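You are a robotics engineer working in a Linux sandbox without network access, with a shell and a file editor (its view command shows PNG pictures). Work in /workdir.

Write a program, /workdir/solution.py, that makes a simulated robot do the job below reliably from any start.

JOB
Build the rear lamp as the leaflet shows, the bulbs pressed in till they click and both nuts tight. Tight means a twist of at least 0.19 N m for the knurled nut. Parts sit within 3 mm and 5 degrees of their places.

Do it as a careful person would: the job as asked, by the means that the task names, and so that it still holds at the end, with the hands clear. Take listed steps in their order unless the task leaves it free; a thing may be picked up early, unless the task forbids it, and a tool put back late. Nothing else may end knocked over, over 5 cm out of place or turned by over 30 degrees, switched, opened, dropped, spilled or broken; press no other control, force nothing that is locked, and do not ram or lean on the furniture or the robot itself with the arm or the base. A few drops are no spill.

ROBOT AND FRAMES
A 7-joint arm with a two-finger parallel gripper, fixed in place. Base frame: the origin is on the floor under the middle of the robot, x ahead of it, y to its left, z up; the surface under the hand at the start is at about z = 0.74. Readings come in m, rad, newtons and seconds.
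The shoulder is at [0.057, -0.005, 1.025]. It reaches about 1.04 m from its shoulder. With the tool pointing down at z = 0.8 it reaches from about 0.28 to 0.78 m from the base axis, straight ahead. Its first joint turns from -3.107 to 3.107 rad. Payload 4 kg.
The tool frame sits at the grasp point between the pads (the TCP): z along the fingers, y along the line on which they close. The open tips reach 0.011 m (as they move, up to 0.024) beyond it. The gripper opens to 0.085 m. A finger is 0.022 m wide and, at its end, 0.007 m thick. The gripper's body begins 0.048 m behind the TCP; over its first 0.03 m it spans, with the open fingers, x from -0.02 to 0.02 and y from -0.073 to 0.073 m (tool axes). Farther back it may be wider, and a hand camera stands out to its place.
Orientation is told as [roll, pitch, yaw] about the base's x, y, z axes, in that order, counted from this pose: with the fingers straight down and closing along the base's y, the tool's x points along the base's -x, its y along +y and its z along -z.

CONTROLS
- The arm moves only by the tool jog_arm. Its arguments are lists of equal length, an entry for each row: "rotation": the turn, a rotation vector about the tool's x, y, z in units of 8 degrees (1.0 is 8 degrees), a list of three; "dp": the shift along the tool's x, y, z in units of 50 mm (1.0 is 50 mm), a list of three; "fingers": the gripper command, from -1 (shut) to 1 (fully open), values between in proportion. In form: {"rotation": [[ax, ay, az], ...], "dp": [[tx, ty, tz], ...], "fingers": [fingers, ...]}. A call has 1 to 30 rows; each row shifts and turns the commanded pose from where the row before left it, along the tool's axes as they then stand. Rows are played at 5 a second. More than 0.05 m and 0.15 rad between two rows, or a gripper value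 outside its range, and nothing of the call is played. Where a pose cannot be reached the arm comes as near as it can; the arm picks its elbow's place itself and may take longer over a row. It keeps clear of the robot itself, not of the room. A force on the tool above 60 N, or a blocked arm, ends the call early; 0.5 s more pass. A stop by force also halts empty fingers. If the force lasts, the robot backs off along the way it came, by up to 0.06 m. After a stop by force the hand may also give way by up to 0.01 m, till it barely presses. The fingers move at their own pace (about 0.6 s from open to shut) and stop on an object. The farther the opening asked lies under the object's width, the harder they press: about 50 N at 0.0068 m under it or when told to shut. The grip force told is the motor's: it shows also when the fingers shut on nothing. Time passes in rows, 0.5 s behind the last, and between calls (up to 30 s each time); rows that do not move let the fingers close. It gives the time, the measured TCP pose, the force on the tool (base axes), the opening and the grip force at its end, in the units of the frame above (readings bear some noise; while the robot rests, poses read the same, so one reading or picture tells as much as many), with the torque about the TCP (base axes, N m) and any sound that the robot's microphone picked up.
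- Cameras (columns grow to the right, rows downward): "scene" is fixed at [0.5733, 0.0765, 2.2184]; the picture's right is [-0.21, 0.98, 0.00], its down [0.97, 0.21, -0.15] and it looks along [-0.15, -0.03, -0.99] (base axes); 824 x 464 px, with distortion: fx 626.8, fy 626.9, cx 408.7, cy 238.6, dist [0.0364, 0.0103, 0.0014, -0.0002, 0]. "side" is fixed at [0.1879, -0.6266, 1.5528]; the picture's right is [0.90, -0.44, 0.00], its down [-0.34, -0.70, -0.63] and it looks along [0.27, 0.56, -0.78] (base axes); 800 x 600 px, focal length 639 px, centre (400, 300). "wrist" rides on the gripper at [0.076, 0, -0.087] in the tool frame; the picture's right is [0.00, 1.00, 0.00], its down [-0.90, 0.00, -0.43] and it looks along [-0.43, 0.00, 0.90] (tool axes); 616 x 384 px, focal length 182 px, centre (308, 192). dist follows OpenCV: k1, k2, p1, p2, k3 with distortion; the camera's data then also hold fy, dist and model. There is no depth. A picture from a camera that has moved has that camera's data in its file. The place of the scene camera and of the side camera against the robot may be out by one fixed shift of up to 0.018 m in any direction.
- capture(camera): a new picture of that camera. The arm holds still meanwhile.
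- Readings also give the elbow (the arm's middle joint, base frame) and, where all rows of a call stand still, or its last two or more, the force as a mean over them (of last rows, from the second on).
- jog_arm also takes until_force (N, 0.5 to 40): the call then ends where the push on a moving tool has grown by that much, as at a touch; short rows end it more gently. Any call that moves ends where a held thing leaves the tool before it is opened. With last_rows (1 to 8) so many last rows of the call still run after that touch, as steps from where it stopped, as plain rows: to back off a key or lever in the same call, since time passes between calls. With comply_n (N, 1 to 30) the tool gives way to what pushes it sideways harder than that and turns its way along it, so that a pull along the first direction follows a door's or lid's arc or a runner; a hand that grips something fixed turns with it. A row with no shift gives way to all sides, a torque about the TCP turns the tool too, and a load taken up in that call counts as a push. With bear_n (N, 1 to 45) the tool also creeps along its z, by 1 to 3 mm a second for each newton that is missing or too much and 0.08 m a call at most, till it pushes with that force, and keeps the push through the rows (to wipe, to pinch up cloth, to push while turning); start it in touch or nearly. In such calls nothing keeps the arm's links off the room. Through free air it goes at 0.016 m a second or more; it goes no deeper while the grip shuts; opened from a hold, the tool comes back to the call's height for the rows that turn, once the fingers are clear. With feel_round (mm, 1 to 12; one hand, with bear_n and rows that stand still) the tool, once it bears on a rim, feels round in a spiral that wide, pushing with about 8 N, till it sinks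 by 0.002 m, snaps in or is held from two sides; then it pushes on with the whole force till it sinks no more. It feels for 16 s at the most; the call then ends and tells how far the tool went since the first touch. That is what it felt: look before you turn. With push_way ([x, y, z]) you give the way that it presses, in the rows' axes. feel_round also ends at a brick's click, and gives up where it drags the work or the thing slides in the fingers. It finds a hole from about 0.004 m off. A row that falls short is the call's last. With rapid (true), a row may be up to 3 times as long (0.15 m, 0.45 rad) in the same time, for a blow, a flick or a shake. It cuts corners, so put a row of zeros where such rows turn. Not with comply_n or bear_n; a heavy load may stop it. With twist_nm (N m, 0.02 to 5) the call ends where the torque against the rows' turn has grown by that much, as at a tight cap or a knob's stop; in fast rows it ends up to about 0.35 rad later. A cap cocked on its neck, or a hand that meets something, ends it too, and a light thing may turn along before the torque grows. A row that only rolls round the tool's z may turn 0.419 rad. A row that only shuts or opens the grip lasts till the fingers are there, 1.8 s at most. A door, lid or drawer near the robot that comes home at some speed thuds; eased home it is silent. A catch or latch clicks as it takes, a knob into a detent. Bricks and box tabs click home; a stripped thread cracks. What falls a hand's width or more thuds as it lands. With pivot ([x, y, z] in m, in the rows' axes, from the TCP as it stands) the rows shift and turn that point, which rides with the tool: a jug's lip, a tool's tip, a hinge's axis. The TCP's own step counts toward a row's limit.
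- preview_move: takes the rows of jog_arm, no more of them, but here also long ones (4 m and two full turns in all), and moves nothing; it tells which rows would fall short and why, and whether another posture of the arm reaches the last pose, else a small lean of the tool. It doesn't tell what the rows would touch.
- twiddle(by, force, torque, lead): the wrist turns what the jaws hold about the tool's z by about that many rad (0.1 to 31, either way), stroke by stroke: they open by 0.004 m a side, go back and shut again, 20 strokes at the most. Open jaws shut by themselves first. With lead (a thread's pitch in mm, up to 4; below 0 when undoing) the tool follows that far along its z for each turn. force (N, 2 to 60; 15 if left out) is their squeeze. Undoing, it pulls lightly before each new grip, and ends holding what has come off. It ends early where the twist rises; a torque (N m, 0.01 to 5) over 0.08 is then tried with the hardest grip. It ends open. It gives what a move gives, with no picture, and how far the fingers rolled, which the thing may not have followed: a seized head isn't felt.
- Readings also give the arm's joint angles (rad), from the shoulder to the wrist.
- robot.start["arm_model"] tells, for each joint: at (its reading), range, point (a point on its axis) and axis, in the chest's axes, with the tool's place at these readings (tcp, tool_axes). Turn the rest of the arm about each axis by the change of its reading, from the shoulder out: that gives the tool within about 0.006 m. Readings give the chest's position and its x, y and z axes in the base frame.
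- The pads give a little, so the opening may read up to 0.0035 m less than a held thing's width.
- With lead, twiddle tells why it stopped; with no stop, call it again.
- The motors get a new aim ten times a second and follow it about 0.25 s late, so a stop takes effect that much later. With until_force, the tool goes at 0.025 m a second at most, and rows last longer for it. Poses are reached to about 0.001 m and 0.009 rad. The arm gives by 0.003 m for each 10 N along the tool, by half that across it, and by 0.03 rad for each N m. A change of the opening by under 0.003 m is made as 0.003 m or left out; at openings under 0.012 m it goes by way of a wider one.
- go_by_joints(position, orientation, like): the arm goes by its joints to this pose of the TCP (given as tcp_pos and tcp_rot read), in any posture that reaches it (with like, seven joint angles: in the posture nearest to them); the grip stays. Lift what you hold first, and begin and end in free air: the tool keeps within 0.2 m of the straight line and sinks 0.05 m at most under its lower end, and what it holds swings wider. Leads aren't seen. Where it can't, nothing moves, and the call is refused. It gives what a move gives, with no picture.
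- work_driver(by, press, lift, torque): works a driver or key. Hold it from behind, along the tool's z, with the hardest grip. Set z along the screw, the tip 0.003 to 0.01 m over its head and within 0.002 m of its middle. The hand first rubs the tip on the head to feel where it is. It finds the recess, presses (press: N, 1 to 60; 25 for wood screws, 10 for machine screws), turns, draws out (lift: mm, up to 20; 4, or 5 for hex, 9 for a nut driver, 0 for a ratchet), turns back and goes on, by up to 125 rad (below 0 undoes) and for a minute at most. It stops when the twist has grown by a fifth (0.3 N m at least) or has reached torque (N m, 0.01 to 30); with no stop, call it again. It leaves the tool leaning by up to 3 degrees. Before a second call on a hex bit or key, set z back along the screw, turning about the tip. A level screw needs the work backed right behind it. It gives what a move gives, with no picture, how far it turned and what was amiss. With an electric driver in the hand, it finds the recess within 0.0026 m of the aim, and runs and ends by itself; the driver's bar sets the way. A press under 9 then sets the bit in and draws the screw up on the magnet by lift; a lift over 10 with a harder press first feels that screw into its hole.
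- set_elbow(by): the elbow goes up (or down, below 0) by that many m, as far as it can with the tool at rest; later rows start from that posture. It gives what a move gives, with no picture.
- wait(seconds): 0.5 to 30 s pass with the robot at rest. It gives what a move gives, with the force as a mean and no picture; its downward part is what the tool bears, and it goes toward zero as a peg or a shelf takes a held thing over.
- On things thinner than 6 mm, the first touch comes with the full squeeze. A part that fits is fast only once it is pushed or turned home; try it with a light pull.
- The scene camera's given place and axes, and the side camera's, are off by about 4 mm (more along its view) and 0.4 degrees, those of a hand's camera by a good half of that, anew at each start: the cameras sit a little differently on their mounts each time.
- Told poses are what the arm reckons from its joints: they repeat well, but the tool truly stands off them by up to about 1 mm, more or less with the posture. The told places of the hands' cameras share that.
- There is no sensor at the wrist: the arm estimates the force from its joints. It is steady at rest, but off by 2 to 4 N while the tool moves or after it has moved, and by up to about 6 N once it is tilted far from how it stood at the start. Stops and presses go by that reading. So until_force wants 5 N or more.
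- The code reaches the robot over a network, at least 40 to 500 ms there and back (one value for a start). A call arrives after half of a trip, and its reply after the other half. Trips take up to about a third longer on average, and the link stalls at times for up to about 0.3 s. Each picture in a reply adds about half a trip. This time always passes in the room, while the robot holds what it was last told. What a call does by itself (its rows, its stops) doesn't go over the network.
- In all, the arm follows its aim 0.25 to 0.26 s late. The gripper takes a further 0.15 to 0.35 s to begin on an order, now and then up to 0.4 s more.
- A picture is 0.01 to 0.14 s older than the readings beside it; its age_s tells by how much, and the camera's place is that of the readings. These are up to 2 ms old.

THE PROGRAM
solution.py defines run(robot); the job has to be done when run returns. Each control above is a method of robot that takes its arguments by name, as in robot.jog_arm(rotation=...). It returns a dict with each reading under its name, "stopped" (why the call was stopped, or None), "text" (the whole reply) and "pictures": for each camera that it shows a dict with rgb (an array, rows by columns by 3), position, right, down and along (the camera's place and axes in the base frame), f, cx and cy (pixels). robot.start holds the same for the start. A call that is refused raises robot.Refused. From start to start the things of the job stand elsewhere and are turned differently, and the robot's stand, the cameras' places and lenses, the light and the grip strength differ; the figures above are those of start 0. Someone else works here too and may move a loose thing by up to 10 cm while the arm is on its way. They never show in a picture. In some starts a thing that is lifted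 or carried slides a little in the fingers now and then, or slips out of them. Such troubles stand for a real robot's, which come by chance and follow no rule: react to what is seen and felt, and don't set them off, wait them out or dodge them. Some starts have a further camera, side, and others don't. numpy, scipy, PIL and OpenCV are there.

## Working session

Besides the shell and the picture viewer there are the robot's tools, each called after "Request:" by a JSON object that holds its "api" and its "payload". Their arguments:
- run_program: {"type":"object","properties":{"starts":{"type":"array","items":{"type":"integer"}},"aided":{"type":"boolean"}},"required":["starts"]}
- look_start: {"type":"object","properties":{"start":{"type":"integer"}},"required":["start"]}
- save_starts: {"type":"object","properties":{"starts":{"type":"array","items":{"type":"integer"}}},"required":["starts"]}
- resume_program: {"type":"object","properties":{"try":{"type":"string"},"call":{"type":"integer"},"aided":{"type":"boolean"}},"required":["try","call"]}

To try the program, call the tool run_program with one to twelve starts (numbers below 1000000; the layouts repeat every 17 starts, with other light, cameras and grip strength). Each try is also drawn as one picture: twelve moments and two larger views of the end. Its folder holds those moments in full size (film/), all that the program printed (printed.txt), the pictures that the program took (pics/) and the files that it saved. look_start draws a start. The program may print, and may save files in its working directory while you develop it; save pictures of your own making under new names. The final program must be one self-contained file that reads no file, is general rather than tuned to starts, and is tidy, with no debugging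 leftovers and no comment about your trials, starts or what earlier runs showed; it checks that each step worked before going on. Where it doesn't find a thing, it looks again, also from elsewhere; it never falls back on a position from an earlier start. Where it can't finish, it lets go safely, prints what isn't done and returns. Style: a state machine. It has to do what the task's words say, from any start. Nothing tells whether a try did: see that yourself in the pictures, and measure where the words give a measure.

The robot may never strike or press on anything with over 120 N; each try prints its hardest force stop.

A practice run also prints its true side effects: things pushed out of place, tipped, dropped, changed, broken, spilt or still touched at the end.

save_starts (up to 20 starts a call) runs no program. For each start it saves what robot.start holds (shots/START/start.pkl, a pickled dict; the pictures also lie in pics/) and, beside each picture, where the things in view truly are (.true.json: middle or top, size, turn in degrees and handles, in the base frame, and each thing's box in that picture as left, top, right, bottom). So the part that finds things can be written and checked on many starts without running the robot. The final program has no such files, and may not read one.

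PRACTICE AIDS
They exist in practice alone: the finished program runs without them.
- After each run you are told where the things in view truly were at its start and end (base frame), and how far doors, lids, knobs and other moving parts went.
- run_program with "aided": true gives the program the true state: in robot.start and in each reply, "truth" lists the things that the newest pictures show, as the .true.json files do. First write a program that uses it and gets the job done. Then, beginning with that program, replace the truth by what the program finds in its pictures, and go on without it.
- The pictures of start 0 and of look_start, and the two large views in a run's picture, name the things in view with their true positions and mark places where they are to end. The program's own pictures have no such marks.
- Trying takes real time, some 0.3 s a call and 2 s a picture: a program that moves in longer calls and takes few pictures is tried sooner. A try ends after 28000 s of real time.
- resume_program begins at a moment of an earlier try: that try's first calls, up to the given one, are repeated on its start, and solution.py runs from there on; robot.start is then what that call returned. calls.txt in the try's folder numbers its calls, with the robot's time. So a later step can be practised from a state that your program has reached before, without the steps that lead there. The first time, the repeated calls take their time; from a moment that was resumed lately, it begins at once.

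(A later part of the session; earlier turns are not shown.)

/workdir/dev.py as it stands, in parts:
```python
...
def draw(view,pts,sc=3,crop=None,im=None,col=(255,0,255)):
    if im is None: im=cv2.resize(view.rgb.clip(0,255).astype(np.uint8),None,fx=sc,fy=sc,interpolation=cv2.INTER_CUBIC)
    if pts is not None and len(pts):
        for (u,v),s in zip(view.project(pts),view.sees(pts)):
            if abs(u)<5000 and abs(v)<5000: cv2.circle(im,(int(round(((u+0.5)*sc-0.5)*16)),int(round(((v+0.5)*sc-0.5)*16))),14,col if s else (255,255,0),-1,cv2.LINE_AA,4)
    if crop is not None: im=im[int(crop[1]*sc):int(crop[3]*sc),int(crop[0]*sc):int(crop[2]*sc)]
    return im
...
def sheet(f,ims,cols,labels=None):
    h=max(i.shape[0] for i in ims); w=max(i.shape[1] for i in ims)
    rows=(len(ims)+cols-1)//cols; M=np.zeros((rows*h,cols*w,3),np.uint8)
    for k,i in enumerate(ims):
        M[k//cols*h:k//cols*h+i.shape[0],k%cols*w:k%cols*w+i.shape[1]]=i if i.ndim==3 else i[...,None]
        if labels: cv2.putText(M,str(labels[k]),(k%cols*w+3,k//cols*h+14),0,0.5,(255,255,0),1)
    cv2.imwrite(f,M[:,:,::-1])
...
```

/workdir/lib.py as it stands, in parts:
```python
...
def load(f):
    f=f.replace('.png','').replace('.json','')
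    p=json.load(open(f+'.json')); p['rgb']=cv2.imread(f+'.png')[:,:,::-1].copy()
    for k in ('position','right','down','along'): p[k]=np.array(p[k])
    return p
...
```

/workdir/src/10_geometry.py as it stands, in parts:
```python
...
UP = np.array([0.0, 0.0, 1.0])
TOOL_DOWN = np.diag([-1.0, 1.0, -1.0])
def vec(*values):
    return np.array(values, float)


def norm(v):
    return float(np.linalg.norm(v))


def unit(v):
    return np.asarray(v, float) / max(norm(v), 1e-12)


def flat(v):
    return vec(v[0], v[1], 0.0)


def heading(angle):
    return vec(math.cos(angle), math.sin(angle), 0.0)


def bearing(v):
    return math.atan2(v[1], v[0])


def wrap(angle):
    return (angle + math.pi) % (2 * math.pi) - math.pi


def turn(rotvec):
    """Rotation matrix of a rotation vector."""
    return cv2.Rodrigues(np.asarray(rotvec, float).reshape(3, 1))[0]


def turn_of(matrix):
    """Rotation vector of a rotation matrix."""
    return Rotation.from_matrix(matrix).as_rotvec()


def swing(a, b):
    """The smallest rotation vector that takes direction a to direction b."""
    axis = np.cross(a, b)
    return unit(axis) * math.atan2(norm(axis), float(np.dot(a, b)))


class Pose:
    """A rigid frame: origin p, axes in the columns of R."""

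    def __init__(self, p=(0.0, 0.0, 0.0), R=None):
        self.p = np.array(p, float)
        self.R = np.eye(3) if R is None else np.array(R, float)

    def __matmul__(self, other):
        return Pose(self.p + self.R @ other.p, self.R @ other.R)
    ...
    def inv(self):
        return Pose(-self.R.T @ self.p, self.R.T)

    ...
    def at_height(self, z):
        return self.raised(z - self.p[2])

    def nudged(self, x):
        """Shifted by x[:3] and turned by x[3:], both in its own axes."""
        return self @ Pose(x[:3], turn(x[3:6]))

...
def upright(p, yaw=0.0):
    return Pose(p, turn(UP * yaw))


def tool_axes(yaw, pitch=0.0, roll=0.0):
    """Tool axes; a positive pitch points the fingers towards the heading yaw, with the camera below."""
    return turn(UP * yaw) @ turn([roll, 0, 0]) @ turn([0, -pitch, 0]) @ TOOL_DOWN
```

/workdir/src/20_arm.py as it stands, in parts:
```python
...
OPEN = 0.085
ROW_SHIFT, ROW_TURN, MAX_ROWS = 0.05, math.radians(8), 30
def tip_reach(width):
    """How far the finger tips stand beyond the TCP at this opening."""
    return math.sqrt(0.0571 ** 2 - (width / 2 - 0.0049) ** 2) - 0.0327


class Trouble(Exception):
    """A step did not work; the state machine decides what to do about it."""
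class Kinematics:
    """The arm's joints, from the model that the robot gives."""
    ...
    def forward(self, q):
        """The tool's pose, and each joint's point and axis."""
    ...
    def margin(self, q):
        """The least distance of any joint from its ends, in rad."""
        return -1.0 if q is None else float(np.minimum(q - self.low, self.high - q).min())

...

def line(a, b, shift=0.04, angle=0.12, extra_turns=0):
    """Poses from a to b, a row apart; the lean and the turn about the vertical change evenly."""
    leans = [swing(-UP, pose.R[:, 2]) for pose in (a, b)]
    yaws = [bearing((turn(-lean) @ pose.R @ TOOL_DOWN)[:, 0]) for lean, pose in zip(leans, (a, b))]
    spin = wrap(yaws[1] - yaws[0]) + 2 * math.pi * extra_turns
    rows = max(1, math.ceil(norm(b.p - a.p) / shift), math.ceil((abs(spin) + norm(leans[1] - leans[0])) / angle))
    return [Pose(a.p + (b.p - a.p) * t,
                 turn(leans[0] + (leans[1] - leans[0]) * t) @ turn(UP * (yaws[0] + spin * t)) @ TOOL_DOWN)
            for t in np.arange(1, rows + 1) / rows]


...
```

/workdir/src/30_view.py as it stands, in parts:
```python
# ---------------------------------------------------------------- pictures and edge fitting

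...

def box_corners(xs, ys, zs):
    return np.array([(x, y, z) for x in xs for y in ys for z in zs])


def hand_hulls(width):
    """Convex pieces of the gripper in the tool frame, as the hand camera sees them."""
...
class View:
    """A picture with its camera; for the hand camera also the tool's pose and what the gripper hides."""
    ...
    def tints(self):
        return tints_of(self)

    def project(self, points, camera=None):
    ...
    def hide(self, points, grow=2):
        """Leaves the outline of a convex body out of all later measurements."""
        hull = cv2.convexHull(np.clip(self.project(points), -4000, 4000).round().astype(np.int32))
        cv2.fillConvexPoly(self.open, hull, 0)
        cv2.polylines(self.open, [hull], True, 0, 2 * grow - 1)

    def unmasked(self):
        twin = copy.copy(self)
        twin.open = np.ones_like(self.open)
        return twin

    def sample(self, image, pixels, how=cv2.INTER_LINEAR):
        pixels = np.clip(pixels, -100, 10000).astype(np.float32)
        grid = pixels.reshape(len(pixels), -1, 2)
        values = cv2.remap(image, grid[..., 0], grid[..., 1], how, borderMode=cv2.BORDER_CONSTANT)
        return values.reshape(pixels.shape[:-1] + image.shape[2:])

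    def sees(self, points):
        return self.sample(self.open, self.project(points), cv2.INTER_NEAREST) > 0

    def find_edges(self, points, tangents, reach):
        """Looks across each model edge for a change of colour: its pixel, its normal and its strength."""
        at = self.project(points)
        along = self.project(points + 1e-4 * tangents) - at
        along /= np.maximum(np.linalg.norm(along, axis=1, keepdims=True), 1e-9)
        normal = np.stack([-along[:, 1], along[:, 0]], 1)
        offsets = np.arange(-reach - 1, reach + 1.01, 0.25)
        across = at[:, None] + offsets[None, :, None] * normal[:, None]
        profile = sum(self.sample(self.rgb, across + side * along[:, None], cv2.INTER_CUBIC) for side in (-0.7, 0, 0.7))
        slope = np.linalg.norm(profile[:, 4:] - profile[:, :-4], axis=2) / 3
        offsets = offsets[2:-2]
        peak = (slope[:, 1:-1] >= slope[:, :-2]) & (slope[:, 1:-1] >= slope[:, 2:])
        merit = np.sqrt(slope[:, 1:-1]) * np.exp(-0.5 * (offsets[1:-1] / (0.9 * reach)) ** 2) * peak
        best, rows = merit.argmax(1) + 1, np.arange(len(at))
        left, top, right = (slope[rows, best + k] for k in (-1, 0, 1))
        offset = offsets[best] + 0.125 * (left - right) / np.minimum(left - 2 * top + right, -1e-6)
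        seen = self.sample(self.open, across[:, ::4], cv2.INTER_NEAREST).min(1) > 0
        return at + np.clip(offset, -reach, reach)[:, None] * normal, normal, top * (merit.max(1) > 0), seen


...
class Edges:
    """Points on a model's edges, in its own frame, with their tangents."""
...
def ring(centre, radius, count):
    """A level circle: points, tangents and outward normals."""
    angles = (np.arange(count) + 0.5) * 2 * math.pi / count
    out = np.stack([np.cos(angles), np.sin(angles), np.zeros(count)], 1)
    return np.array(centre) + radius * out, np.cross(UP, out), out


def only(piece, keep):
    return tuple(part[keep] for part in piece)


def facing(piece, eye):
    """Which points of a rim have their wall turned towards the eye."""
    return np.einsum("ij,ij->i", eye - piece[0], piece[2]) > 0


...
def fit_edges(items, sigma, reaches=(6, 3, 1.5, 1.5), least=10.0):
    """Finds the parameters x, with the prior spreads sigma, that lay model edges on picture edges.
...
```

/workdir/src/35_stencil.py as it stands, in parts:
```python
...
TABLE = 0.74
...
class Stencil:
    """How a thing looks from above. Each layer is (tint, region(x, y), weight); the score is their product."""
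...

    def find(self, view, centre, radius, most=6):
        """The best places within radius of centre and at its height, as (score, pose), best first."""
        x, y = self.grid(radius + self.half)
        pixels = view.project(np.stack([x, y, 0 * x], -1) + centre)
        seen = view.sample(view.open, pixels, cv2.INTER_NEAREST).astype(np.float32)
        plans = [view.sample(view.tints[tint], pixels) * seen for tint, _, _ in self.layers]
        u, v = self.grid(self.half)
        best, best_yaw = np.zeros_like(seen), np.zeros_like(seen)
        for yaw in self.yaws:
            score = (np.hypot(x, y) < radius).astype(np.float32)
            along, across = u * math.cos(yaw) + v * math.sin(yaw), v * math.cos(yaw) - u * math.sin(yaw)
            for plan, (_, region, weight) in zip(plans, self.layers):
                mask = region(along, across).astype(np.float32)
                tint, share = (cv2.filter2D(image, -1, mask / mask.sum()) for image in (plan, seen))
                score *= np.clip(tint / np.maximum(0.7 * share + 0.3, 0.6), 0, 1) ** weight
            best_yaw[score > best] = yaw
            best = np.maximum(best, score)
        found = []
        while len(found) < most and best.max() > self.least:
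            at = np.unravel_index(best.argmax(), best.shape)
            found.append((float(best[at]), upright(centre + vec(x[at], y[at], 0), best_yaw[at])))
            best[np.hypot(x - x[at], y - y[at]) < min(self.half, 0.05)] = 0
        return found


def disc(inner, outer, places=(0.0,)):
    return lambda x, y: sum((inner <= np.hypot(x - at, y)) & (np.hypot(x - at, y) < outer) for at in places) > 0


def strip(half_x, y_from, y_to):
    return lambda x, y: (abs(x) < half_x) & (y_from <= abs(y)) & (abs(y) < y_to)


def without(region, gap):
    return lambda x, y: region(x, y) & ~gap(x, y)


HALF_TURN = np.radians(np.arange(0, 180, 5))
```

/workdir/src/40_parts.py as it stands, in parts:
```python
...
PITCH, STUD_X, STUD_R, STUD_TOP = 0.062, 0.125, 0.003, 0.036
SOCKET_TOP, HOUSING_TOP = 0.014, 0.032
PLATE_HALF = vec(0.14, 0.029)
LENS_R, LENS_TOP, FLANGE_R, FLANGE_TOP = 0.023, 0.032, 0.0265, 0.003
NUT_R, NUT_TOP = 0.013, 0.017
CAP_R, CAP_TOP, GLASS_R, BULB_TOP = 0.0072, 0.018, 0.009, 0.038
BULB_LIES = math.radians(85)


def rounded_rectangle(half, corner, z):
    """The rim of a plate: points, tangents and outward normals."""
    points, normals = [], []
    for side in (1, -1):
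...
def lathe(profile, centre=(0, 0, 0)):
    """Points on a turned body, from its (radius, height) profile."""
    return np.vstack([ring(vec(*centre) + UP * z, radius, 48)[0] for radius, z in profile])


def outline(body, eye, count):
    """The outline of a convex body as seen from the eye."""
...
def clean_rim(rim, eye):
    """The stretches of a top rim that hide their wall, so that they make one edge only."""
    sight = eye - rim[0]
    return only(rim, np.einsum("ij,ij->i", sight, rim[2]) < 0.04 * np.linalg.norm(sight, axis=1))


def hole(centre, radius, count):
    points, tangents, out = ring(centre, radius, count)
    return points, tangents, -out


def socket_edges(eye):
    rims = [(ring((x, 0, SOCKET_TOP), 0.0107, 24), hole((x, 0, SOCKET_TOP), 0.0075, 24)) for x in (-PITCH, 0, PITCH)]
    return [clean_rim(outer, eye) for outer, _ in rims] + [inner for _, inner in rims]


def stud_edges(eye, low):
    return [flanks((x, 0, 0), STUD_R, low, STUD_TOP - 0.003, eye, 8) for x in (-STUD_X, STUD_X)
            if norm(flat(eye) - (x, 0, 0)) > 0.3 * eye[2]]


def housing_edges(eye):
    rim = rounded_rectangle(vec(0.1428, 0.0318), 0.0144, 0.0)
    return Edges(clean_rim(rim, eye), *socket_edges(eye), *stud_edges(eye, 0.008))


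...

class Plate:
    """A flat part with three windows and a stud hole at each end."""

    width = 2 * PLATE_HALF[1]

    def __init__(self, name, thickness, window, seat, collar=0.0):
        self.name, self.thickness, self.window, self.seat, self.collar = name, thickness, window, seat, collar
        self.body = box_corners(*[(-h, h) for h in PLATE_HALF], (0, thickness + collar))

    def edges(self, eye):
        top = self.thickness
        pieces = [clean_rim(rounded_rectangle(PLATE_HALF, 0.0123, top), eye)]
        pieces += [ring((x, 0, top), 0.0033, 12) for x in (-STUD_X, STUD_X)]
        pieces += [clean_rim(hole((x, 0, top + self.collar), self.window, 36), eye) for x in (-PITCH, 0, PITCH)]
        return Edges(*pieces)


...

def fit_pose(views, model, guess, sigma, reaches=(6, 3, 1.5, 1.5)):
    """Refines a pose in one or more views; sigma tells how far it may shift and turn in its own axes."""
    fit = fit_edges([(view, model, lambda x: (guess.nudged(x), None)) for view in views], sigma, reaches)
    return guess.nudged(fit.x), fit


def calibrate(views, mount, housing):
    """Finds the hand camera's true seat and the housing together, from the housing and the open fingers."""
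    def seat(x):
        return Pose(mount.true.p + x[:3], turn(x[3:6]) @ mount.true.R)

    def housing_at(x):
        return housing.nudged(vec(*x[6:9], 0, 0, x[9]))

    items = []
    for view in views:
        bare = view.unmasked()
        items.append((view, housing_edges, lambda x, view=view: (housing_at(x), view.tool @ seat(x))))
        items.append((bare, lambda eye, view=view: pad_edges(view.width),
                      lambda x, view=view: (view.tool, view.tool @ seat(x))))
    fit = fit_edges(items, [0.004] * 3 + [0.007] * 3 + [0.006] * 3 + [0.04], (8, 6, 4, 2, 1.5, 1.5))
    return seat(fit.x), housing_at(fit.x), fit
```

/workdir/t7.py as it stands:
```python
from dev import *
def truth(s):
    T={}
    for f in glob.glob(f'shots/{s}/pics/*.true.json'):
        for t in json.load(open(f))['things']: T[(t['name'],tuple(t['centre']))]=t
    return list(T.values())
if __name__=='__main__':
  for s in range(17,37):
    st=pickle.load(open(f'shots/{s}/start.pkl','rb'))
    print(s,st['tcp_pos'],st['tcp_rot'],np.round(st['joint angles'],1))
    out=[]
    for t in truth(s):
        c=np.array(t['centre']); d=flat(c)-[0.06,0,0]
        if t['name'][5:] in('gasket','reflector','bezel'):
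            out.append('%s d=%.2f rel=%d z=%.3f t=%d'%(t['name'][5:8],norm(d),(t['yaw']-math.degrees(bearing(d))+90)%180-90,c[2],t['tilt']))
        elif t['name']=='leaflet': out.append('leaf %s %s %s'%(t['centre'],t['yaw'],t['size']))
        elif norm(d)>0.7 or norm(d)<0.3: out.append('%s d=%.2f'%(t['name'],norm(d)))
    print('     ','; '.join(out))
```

```bash
cd /workdir; python3 - <<'EOF'
p='src/20_arm.py'; s=open(p).read()
i=s.index('def line(a, b'); 
s=s[:i]+'''def line(a, b, shift=0.04, extra_turns=0, least_rows=1):
    """Poses from a to b, a row apart; the lean and the turn about the vertical change evenly."""
    leans = [swing(-UP, pose.R[:, 2]) for pose in (a, b)]
    yaws = [bearing((turn(-lean) @ pose.R @ TOOL_DOWN)[:, 0]) for lean, pose in zip(leans, (a, b))]
    spin = wrap(yaws[1] - yaws[0]) + 2 * math.pi * extra_turns
    rows = max(least_rows, math.ceil(norm(b.p - a.p) / shift), math.ceil((abs(spin) + norm(leans[1] - leans[0])) / 0.12))
    return [Pose(a.p + (b.p - a.p) * t,
                 turn(leans[0] + (leans[1] - leans[0]) * t) @ turn(UP * (yaws[0] + spin * t)) @ TOOL_DOWN)
            for t in np.arange(1, rows + 1) / rows]


def arc(a, b, centre, dip, extra_turns):
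    """Poses from a to b that swing round a vertical axis, drawn in towards it by dip on the way."""
    start, end = flat(a.p - centre), flat(b.p - centre)
    sweep = wrap(bearing(end) - bearing(start))
    length = math.hypot(max(norm(start), norm(end)) * sweep, abs(norm(end) - norm(start)) + math.pi * dip)
    poses = line(a, b, 0.03, extra_turns, math.ceil(length / 0.035))
    for k, pose in enumerate(poses, 1):
        t = k / len(poses)
        radius = norm(start) + (norm(end) - norm(start)) * t
        radius = max(radius - dip * math.sin(math.pi * t), min(radius, 0.42))
        pose.p[:2] = (centre + radius * heading(bearing(start) + sweep * t))[:2]
    return poses


class Arm:
    """Moves the tool to poses in the base frame and keeps the last readings."""

    def __init__(self, robot):
        self.robot = robot
        self.kin = Kinematics(robot.start)
        self.opening = robot.start["width"]
        self.load_width = None
        self.heard = ""
        self.read(robot.start)
        self.aim = self.pose

    def read(self, reply):
        self.reply = reply
        self.pose = Pose(reply["tcp_pos"], Rotation.from_euler("xyz", reply["tcp_rot"]).as_matrix() @ TOOL_DOWN)
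        self.joints = np.array(reply["joint angles"])
        self.width = reply["width"]
        self.force = np.array(reply.get("mean force", reply["wrist_force"]))
        self.stopped = reply["stopped"] or ""
        self.heard += str(reply.get("heard") or "")
        if self.load_width and not self.grips(self.load_width):
            self.load_width = None
            raise Trouble("the part left the fingers")

    def grips(self, width):
        return abs(self.width - width) < 0.006 and self.reply["gripper_force"] > 4

    def call(self, name, **arguments):
        """Runs a control that leaves the aim where the tool ends."""
        try:
            self.read(getattr(self.robot, name)(**arguments))
        except self.robot.Refused as refusal:
            raise Trouble(f"{name} was refused: {refusal}") from None
        finally:
            self.aim = self.pose

    def play(self, path, **options):
        """Plays poses as rows; False if the robot stopped early."""
        fingers = float(np.clip(2 * self.opening / OPEN - 1, -1, 1))
        for first in range(0, len(path), MAX_ROWS):
            rows = path[first:first + MAX_ROWS]
            steps = [a.inv() @ b for a, b in zip([self.aim] + rows, rows)]
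            self.call("jog_arm", rotation=[(turn_of(step.R) / ROW_TURN).tolist() for step in steps],
                      dp=[(step.p / ROW_SHIFT).tolist() for step in steps], fingers=[fingers] * len(steps), **options)
            aim = rows[-1]
            if self.stopped:
                aim = Pose(self.pose.p, min(rows, key=lambda row: norm(row.p - self.pose.p)).R)
            if norm(turn_of(aim.R.T @ self.pose.R)) < 0.03 and norm(aim.p - self.pose.p) < 0.025:
                self.aim = aim
            if self.stopped:
                return False
        return True

    def miss(self, goal, lever=0.1):
        """How far the tool is from a goal; turns count by their effect at the lever's length."""
        return norm(goal.p - self.pose.p) + lever * norm(turn_of(goal.R @ self.pose.R.T))

    def move(self, goal, shift=0.04, **options):
        """A straight move; False if it was stopped."""
        return self.play(line(self.aim, goal, shift), **options)

    def feel(self, height, shift, force=6.0):
        """Goes straight down to a height of the TCP; False if it touched something before."""
        return self.move(self.aim.at_height(height), shift, until_force=force)

    def settle(self, goal, lever=0.03, within=0.0006, tries=4):
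        """Takes out what is left between the measured pose and a goal close by."""
        for _ in range(tries):
            if self.miss(goal, lever) < within:
                break
            shift, spin = goal.p - self.pose.p, turn_of(goal.R @ self.pose.R.T)
            path = line(self.aim, Pose(self.aim.p + 0.7 * shift, turn(0.7 * spin) @ self.aim.R))
            self.play(path + path[-1:])
        self.aim = Pose(self.pose.p, self.aim.R)

    def grip(self, opening):
        if opening > self.width:
            self.load_width = None
        if opening != self.opening:
            self.opening = opening
            self.play([self.aim])

    def rest(self):
        self.play([self.aim] * 2)

    def repose(self, goal):
        """Goes by the joints to a pose high above the bench, with the elbow up."""
        posture = self.kin.posture(goal)
        if self.kin.margin(posture) <= 0:
            raise Trouble("a pose is out of reach")
        angles = Rotation.from_matrix(goal.R @ TOOL_DOWN).as_euler("xyz")
        self.call("go_by_joints", position=goal.p.tolist(), orientation=angles.tolist(), like=posture.tolist())

    def hulls(self):
        """Convex pieces that together hold the whole arm."""
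        _, joints, _ = self.kin.forward(self.joints)
        ball = np.array([unit(p) for p in box_corners((-1, 0, 1), (-1, 0, 1), (-1, 0, 1))])
        chain = [(self.kin.shoulder - UP * 0.3, 0.13), (self.kin.shoulder, 0.08), (joints[3], 0.08), (joints[5], 0.07),
                 (self.pose((0.02, 0, -0.15)), 0.085), (self.pose((0, 0, -0.03)), 0.08)]
        return [np.vstack([a + ra * ball, b + rb * ball]) for (a, ra), (b, rb) in zip(chain, chain[1:])]


'''
open(p,'w').write(s)

p='src/30_view.py'; s=open(p).read()
s=s.replace('''def box_corners(xs, ys, zs):
    return np.array([(x, y, z) for x in xs for y in ys for z in zs])


''','')
s=s.replace('''    def find_edges(self''','''    def tint_at(self, name, points):
        """How much the picture looks like that kind of surface at each point; 0 where it is hidden."""
        return self.sample(self.tints[name], self.project(points)) * self.sees(points)

    def find_edges(self''')
s=s.replace('''    def unmasked(self):
        twin = copy.copy(self)
        twin.open = np.ones_like(self.open)
        return twin
''','''    def masked(self, hulls, afresh=False):
        """A twin of this view with further bodies left out."""
        twin = copy.copy(self)
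        twin.open = np.ones_like(self.open) if afresh else self.open.copy()
        for hull in hulls:
            twin.hide(hull)
        return twin
''')
open(p,'w').write(s)

p='src/10_geometry.py'; s=open(p).read()
s=s.replace('''class Pose:''','''def box_corners(xs, ys, zs):
    return np.array([(x, y, z) for x in xs for y in ys for z in zs], float)


class Pose:''')
open(p,'w').write(s)

p='src/35_stencil.py'; s=open(p).read()
s=s.replace('def find(self, view, centre, radius, most=6):','def find(self, view, centre, radius, yaws=None, most=4):')
s=s.replace('for yaw in self.yaws:','for yaw in self.yaws if yaws is None else yaws:')
open(p,'w').write(s)

p='src/40_parts.py'; s=open(p).read()
s=s.replace('bare = view.unmasked()','bare = view.masked([], afresh=True)')
i=s.index('class Plate:'); j=s.index('def fit_pose(')
s=s[:i]+'''def fit_pose(views, model, guess, sigma, reaches=(6, 3, 1.5, 1.5)):
    """Refines a pose in one or more views; sigma tells how far it may shift and turn in its own axes."""
    fit = fit_edges([(view, model, lambda x: (guess.nudged(x), None)) for view in views], sigma, reaches)
    return guess.nudged(fit.x), fit


'''+s[s.index('def calibrate('):]+'''class Grasp:
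    """A way to take a part: the pads close on the anchor, with the finger tips no lower than the floor.

    A direct grasp is one from which the part can be fitted; from the others it is first laid down elsewhere.
    """

    def __init__(self, anchor, floor, yaw, pitch, width, gap, cost, direct):
        R = tool_axes(yaw, pitch)
        tip = anchor + PAD_DEPTH * R[:, 2]
        tip[2] = max(tip[2], floor + FINGER_HALF * abs(math.sin(pitch)))
        self.tool = Pose(tip - tip_reach(width) * R[:, 2], R)
        self.width, self.opening, self.cost, self.direct = width, width + 2 * gap, cost, direct


class Part:
    """What all parts share. The heights of a fitting are those of the underside, above the housing's top."""

    squeeze = 0.002
    lever = 0.03
    aside = 0.0
    headings = ()

    def colour_share(self, view, pose):
        points = pose(self.skin)
        return float(view.tint_at(self.tint, points).sum() / max(view.sees(points).sum(), len(points) / 3))

    def seat_yaws(self, held):
        """The part's turns on the lamp that bring the hand to one of the allowed headings."""
        return [angle - bearing(held.R[1]) + math.pi / 2 for angle in self.headings]


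class Plate(Part):
    """A flat part with three windows and a stud hole at each end."""

    squeeze, lever, aside = 0.06, STUD_X, 0.07
    skin = box_corners((-0.113, -0.1, -0.031, 0.031, 0.1, 0.113), (-0.02, 0.02), (0.004,))

    def __init__(self, name, tint, thickness, window, seat, entry, dip, collar=0.0):
        self.name, self.tint, self.thickness, self.window, self.collar = name, tint, thickness, window, collar
        self.seat, self.entry, self.dip = seat, entry, dip
        self.aim, self.enough = seat - 0.003, seat + 0.003
        self.body = box_corners(np.linspace(-1, 1, 9) * PLATE_HALF[0], PLATE_HALF[1] * vec(-1, 1), (0, thickness + collar))
        self.plan_height = RAIL_TOP + thickness
        self.stencil = Stencil(0.15, 0.004, HALF_TURN, 0.4,
                               (tint, without(strip(0.135, 0, 0.026), disc(0, window + 0.003, SOCKETS)), 1.5),
                               ("bench", disc(window - 0.012, window - 0.003, SOCKETS), 0.7),
                               ("bench", strip(0.13, 0.034, 0.044), 0.5))

    def edges(self, eye):
        top = self.thickness
        pieces = [clean_rim(rounded_rectangle(PLATE_HALF, 0.0123, top), eye)]
        pieces += [ring((x, 0, top), 0.0033, 12) for x in STUDS]
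        pieces += [clean_rim(hole((x, 0, top + self.collar), self.window, 36), eye) for x in SOCKETS]
        return Edges(*pieces)

    def guesses(self, spot):
        level = [(spot.at_height(TABLE + z), [0.005, 0.005, 0.0005, 0.002, 0.002, 0.05], 1.0) for z in (RAIL_TOP, 0.0)]
        leaning = [(spot.at_height(TABLE + 0.01).nudged(vec(0, 0, 0, roll, 0, 0)), [0.005, 0.005, 0.005, 0.12, 0.06, 0.05], 0.9)
                   for roll in (0.0, 0.3, -0.3)]
        return level + leaning

    def grasps(self, pose):
        roll = abs(pose.R[2, 1])
        width = 2 * PLATE_HALF[1] * math.sqrt(1 - roll ** 2) + self.thickness * roll
        found = []
        for side in (1, -1):
            yaw = bearing(-side * pose.R[:, 0])
            for x, cost in ((0.031, 0.0), (0.0, 0.2), (0.06, 0.4), (-0.031, 0.5), (-0.07, 1.0), (0.08, 1.0)):
                floor = max(TABLE + 0.001, pose((side * x, 0, 0))[2] - PLATE_HALF[1] * roll - self.dip)
                for pitch in (0.0, -0.2, 0.2, -0.4, 0.4, -0.7):
                    for gap in (0.01, 0.005):
                        found.append(Grasp(pose((side * x, 0, self.thickness / 2 - PLATE_HALF[1] * roll)), floor, yaw, pitch, width,
                                           gap, cost + 2 * abs(pitch) + (0.3 if gap < 0.01 else 0),
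                                           roll < 0.06 and abs(pitch) < 0.5 and abs(x) < 0.065))
            if self.window > 0.02:
                found += [Grasp(pose((x, 0, self.thickness / 2)), TABLE + 0.003, yaw + math.pi / 2, pitch,
                                PITCH - 2 * self.window + 0.004, 0.014, 0.3 + abs(pitch), False)
                          for x in (-PITCH / 2, PITCH / 2) for pitch in (0.0, -0.4, -0.7, -0.85, -1.0)]
        return found

    def seat_yaws(self, held):
        return [0.0, math.pi]


class Lens(Part):
    dome = lathe([(LENS_R, FLANGE_TOP), (LENS_R, LENS_TOP - 0.002), (LENS_R - 0.0017, LENS_TOP - 0.0003)])
    body = np.vstack([dome, lathe([(FLANGE_R, 0), (FLANGE_R, FLANGE_TOP)])])[::4]
    skin = box_corners((-0.012, 0, 0.012), (-0.012, 0, 0.012), (0.012, 0.024))
    plan_height = 0.025
    seat = SOCKET_TOP
    entry, aim, enough = seat + 0.01, seat - 0.003, seat + 0.003
    headings = (0.0, math.pi)

    def __init__(self, tint):
        self.name, self.tint = tint + " lens", tint
        self.stencil = Stencil(0.05, 0.002, [0.0], 0.45, (tint, disc(0, 0.021), 2.0),
                               ("no " + ("pale" if tint == "white" else tint), disc(0.036, 0.048), 2.0))

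    def edges(self, eye):
        dome = outline(self.dome, eye, 64)
        top, flange = ring((0, 0, LENS_TOP - 0.001), LENS_R - 0.0004, 48), ring((0, 0, FLANGE_TOP), FLANGE_R, 48)
        return Edges(only(dome, dome[0][:, 2] > 0.012), only(top, facing(top, eye)), only(flange, facing(flange, eye)))

    def guesses(self, spot):
        return [(spot.at_height(TABLE), [0.004, 0.004, 0.0005, 0.002, 0.002, STIFF], 1.0)]

    def grasps(self, pose):
        return [Grasp(pose((0, 0, 0.019)), pose.p[2] + 0.008, yaw, pitch, 2 * LENS_R, 0.012, 2 * abs(pitch), abs(pitch) < 0.45)
                for yaw in FULL_TURN for pitch in (0.0, -0.2, 0.2, -0.4, 0.4, -0.6, -0.8)]


class Nut(Part):
    name, tint, squeeze = "nut", "grey", 0.003
    body = lathe([(NUT_R, 0), (NUT_R, NUT_TOP)])[::4]
    skin = ring((0, 0, NUT_TOP - 0.003), 0.008, 12)[0]
    plan_height = 0.014
    seat = 0.023
    entry, aim, enough = STUD_TOP + 0.003, STUD_TOP - 0.012, STUD_TOP - 0.004
    headings = FULL_TURN
    stencil = Stencil(0.03, 0.0015, [0.0], 0.45, ("grey", disc(0.004, 0.012), 1.5), ("no wood", disc(0, 0.018), 2.0),
                      ("no grey", disc(0.02, 0.029), 2.0), ("bench", disc(0.02, 0.029), 0.5))

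    def edges(self, eye):
        return Edges(ring((0, 0, NUT_TOP - 0.0005), NUT_R - 0.0001, 40), ring((0, 0, NUT_TOP), 0.003, 20))

    def guesses(self, spot):
        return [(spot.at_height(TABLE), [0.003, 0.003, 0.0003, 0.002, 0.002, STIFF], 1.0)]

    def grasps(self, pose):
        return [Grasp(pose((0, 0, 0.013)), pose.p[2] + 0.004, yaw, pitch, 2 * NUT_R, 0.009, 2 * abs(pitch), pitch == 0)
                for yaw in FULL_TURN for pitch in (0.0, -0.3, 0.3, -0.55, -0.8)]


class Bulb(Part):
    name, tint = "bulb", "brass"
    cap = lathe([(CAP_R - 0.0015, 0), (CAP_R, 0.0018), (CAP_R, CAP_TOP)])
    glass = lathe([(CAP_R, CAP_TOP), (GLASS_R, CAP_TOP + 0.004), (GLASS_R, BULB_TOP - 0.004), (0.006, BULB_TOP)])
    body = np.vstack([cap, glass])[::6]
    skin = box_corners((-0.003, 0.003), (-0.003, 0.003), (0.004, 0.009, 0.014))
    plan_height = 0.009
    seat = 0.0
    entry, aim, enough = SOCKET_TOP + 0.003, SOCKET_TOP - 0.009, SOCKET_TOP - 0.006
    headings = [side * angle for side in (1, -1) for angle in (0.7, 1.0, 1.3, 1.84, 2.14, 2.44)]
    stencil = Stencil(0.025, 0.0015, [0.0], 0.3, ("brass", disc(0, 0.007), 1.0),
                      ("no wood", disc(0.014, 0.024), 1.5), ("bench", disc(0.014, 0.024), 0.5))

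    def edges(self, eye):
        cap, glass = outline(self.cap, eye, 56), outline(self.glass, eye, 24)
        neck = ring((0, 0, CAP_TOP), CAP_R, 24)
        return Edges(only(cap, cap[0][:, 2] < CAP_TOP - 0.001), only(neck, facing(neck, eye)),
                     only(glass, glass[0][:, 2] > CAP_TOP + 0.003))

    def guesses(self, spot):
        middle = spot.at_height(TABLE + 0.0077)
        return [(middle @ upright((0, 0, 0), yaw) @ Pose(R=turn([0, BULB_LIES, 0])) @ Pose(UP * -CAP_TOP / 2),
                 [0.0005, 0.003, 0.003, 0.3, 0.03, STIFF], 1.0) for yaw in FULL_TURN]

    def grasps(self, pose):
        along, floor = bearing(pose.R[:, 2]), TABLE + 0.002
        found = [Grasp(pose((0, 0, 0.027)), floor + 0.001, along, -math.pi / 4, 2 * GLASS_R, gap, cost, True)
                 for gap, cost in ((0.01, 0.0), (0.005, 0.3))]
        for flip in (0.0, math.pi):
            for pitch in (0.0, -0.4, 0.4, -0.7, -0.9):
                for skew in (0.0, 0.4, -0.4):
                    cost = abs(pitch) + 2 * abs(skew)
                    found.append(Grasp(pose((0, 0, 0.024)), floor, along + flip + skew, pitch, 2 * GLASS_R, 0.007 + 0.02 * abs(skew), cost, False))
                found.append(Grasp(pose((0, 0, BULB_TOP / 2)), floor, along + flip + math.pi / 2, pitch, BULB_TOP, 0.008, 1 + abs(pitch), False))
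        return found


GASKET = Plate("gasket", "green", 0.004, 0.0118, seat=0.0, entry=STUD_TOP + 0.003, dip=0.001)
REFLECTOR = Plate("reflector", "pale", 0.010, 0.0175, seat=0.004, entry=STUD_TOP + 0.003, dip=0.001, collar=0.006)
BEZEL = Plate("bezel", "grey", 0.006, 0.0238, seat=SOCKET_TOP + FLANGE_TOP, entry=LAMP_TOP + 0.003, dip=-0.0003)
NUT, BULB = Nut(), Bulb()
STEPS = ([(GASKET, 0.0), (REFLECTOR, 0.0)] + [(BULB, x) for x in SOCKETS]
         + [(Lens(tint), x) for tint, x in zip(("amber", "red", "white"), SOCKETS)]
         + [(BEZEL, 0.0)] + [(NUT, x) for x in STUDS])

HOUSING_STENCIL = Stencil(0.17, 0.004, HALF_TURN, 0.2, ("dark", without(strip(0.135, 0, 0.028), disc(0, 0.015, SOCKETS)), 2.0),
                          ("wood", strip(0.16, 0.036, 0.054), 0.7), ("no dark", strip(0.16, 0.036, 0.054), 0.5),
                          ("no bench", disc(0, 0.022, SOCKETS), 1.0))
LEAFLET_STENCIL = Stencil(0.24, 0.005, None, 0.2, ("white", lambda x, y: (abs(y) < 0.205) & (0 < x) & (x < 0.025), 1.0),
                          ("no bench", lambda x, y: (abs(y) < 0.2) & (0 < x) & (x < 0.1), 2.0),
                          ("bench", lambda x, y: (abs(y) < 0.22) & (-0.03 < x) & (x < 0), 1.0),
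                          ("bench", strip(0.015, 0.215, 0.235), 0.3))


'''
s=s.replace('''BULB_LIES = math.radians(85)
''','''BULB_LIES = math.radians(85)
SOCKETS, STUDS = (PITCH, 0.0, -PITCH), (STUD_X, -STUD_X)
LAMP_HALF, LAMP_TOP, RAIL_TOP = vec(0.1428, 0.0318), SOCKET_TOP + LENS_TOP, 0.014
PAD_DEPTH, FINGER_HALF = 0.007, 0.011
STIFF = 1e-5
''')
s=s.replace('for x in (-PITCH, 0, PITCH)]','for x in SOCKETS]').replace('for x in (-STUD_X, STUD_X)\n','for x in STUDS\n').replace('vec(0.1428, 0.0318), 0.0144','LAMP_HALF, 0.0144')
open(p,'w').write(s)
p='src/35_stencil.py'; s=open(p).read()
s=s.replace('HALF_TURN = np.radians(np.arange(0, 180, 5))','HALF_TURN, FULL_TURN = np.radians(np.arange(0, 180, 5)), np.radians(np.arange(0, 360, 30))')
open(p,'w').write(s)
EOF
cat > t12.py <<'EOF'
from dev import *
from t7 import truth
import time
class R: pass
def arm_of(st):
    r=R(); r.start=st; return Arm(r)
def leaf_hull(L): return L(np.vstack([box_corners((0,0.2),(-0.215,0.215),(0,)),box_corners((0.08,0.2),(-0.215,0.215),(0.275,))]))
if __name__=='__main__':
  ims=[]
  parts=[]
  for p,_ in STEPS:
    if p not in parts: parts.append(p)
  for s in eval(sys.argv[1]):
    st=pickle.load(open(f'shots/{s}/start.pkl','rb'))
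    if sys.argv[2] not in st['pictures']: continue
    v=View(st['pictures'][sys.argv[2]]).masked(arm_of(st).hulls()); T=truth(s)
    t0=time.time(); out=[]
    F=HOUSING_STENCIL.find(v,vec(0.4,0.15,0.772),0.45); out.append('H '+' '.join('%.2f'%f[0] for f in F[:2]))
    c=[t for t in T if t['name']=='lamp gasket']
    if F:
        H=F[0][1]; a=bearing(H.R[:,1]*np.sign(H.R[:,1]@H.p))
        L=LEAFLET_STENCIL.find(v,H.at_height(TABLE).p+0.25*heading(a),0.3,a+np.radians(np.arange(-40,41,4)))
        out.append('L '+' '.join('%.2f'%f[0] for f in L[:2]))
        v=v.masked([H(box_corners((-.15,.15),(-.035,.035),(-0.02,0.0)))]+[leaf_hull(l[1]) for l in L[:1]])
    im=draw(v,None,1); im[v.open==0]//=2
    for part in parts:
        F=part.stencil.find(v,vec(0.4,0.15,TABLE+part.plan_height),0.75)
        tt=[vec(*t['centre']) for t in T if part.name in t['name']]
        out.append(part.name[:3]+' '+' '.join('%.2f%s'%(sc,('' if min(norm(flat(P.p-c)) for c in tt)<0.04 else 'X') if tt else '?') for sc,P in F[:(2 if len(tt)<2 else 4)]))
    print(s,'|'.join(out),'%.1fs'%(time.time()-t0)); ims.append(cv2.resize(im,None,fx=.5,fy=.5,interpolation=cv2.INTER_AREA))
  sheet('v/a.png',ims[:20],4)
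EOF
python3 t12.py "range(17,37)" scene
```

```text
17 H 0.74 0.43|L 0.63 0.49|gas |ref |bul 0.88 0.87 0.83|amb 0.66|red 1.00|whi 1.00|bez |nut 1.00 0.99 9.5s
18 H 0.64 0.39|L 0.58 0.45|gas 0.66|ref |bul 0.88 0.80 0.79|amb 0.92|red 0.98|whi 1.00 0.65X|bez 0.88 0.42X|nut 0.98 0.97 0.58X 0.53X 9.4s
19 H 0.68 0.39|L 0.65 0.47|gas 0.63|ref |bul 0.89 0.88 0.86|amb 0.92|red 1.00|whi 1.00 0.65X|bez 0.91 0.43X|nut 0.98 0.98 0.60X 0.60X 9.2s
20 H 0.71 0.42|L 0.64 0.47|gas 0.85 0.42X|ref 0.78|bul 0.93 0.92 0.91|amb 0.93|red 0.94|whi 0.98 0.62X|bez 0.91 0.46X|nut 0.99 0.99 0.60X 0.57X 9.1s
21 H 0.65 0.43|L 0.59 0.41|gas 0.73|ref 0.87|bul 0.82 0.74 0.65|amb |red 0.97|whi 0.98 0.65X|bez 0.76 0.44X|nut 0.96 0.95 0.64X 0.64X 9.3s
22 H 0.69 0.42|L 0.66 0.47|gas 0.82 0.44X|ref 0.64|bul 0.92 0.91 0.72 0.31X|amb 0.89|red |whi 0.95 0.62X|bez 0.74 0.41X|nut 0.99 0.58X 0.55X 0.54X 9.3s
23 H 0.71 0.42|L 0.55 0.41|gas 0.80 0.40X|ref 0.64|bul 0.90 0.55|amb 0.90|red 0.96|whi 0.99 0.63X|bez 0.71 0.44X|nut 0.98 0.98 0.62X 0.59X 9.0s
24 H |gas |ref |bul 0.92 0.92|amb 0.95|red 1.00|whi 1.00|bez 0.86 0.43X|nut 1.00 1.00 0.61X 0.61X 8.9s
25 H 0.75 0.43|L 0.67 0.49|gas 0.81 0.40X|ref 0.54|bul 0.92 0.90 0.88|amb 0.94|red 1.00|whi 1.00 0.63X|bez 0.59 0.45X|nut 1.00 1.00 0.55X 0.50X 9.3s
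26 H 0.77 0.44|L 0.58 0.42|gas 0.81|ref 0.62|bul 0.92 0.92 0.90 0.32X|amb 0.92|red 0.98|whi 0.84 0.67X|bez 0.83|nut 1.00 0.99 0.59X 0.58X 9.6s
27 H 0.77 0.42|L 0.68 0.55|gas 0.74 0.61X|ref 0.56|bul 0.92 0.91 0.37|amb 0.94|red 0.99|whi 1.00 0.65X|bez 0.86 0.45X|nut 1.00 0.93 0.59X 0.58X 9.2s
28 H 0.73 0.41|L 0.66 0.50|gas 0.56|ref |bul 0.92 0.91 0.90|amb 0.95|red 0.99|whi 1.00 0.60X|bez 0.42X|nut 1.00 1.00 0.53X 9.2s
29 H 0.79 0.46|L 0.64 0.49|gas |ref |bul 0.93 0.92 0.91|amb 0.95|red 0.99|whi 1.00|bez 0.41X 0.41X|nut 1.00 1.00 9.7s
30 H 0.73 0.45|L 0.55 0.45|gas 0.85 0.41X|ref 0.55X|bul 0.87 0.78 0.75|amb 0.91|red 0.99|whi 0.92 0.53X|bez 0.84 0.43X|nut 1.00 1.00 0.55X 0.45X 10.1s
31 H 0.68 0.41|L 0.66 0.49|gas 0.85|ref 0.77|bul 0.89 0.84 0.81|amb 0.89|red 0.99|whi 0.99 0.62X|bez 0.90 0.45X|nut 0.96 0.63X 0.61X 0.60X 10.2s
32 H 0.36 0.27|L 0.53 0.40|gas 0.81 0.41X|ref 0.66|bul 0.59 0.34|amb 0.77|red |whi 0.99 0.63X|bez 0.85 0.47X|nut 0.70 0.62X 0.62X 0.59X 9.4s
33 H 0.72 0.43|L 0.59 0.52|gas 0.61|ref |bul 0.94 0.94 0.92|amb |red 1.00|whi 0.97 0.64X|bez 0.85 0.44X|nut 1.00 1.00 0.68X 0.65X 9.1s
34 H 0.72 0.43|L 0.45 0.39|gas 0.68 0.44X|ref 0.41|bul 0.91 0.89 0.88|amb 0.97|red 0.99|whi 1.00 0.60X|bez 0.88 0.40X|nut 1.00 1.00 0.58X 0.58X 9.2s
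35 H 0.66 0.40|L 0.61 0.46|gas 0.50|ref |bul 0.91 0.84 0.83|amb 0.95|red 0.98|whi 1.00|bez 0.61|nut 0.98 0.95 0.59X 0.58X 9.0s
36 H 0.70 0.51|L 0.66 0.49|gas |ref |bul 0.91 0.91 0.91|amb 0.92|red 0.99|whi 0.59X|bez |nut 0.99 0.99 0.49X 9.2s
```

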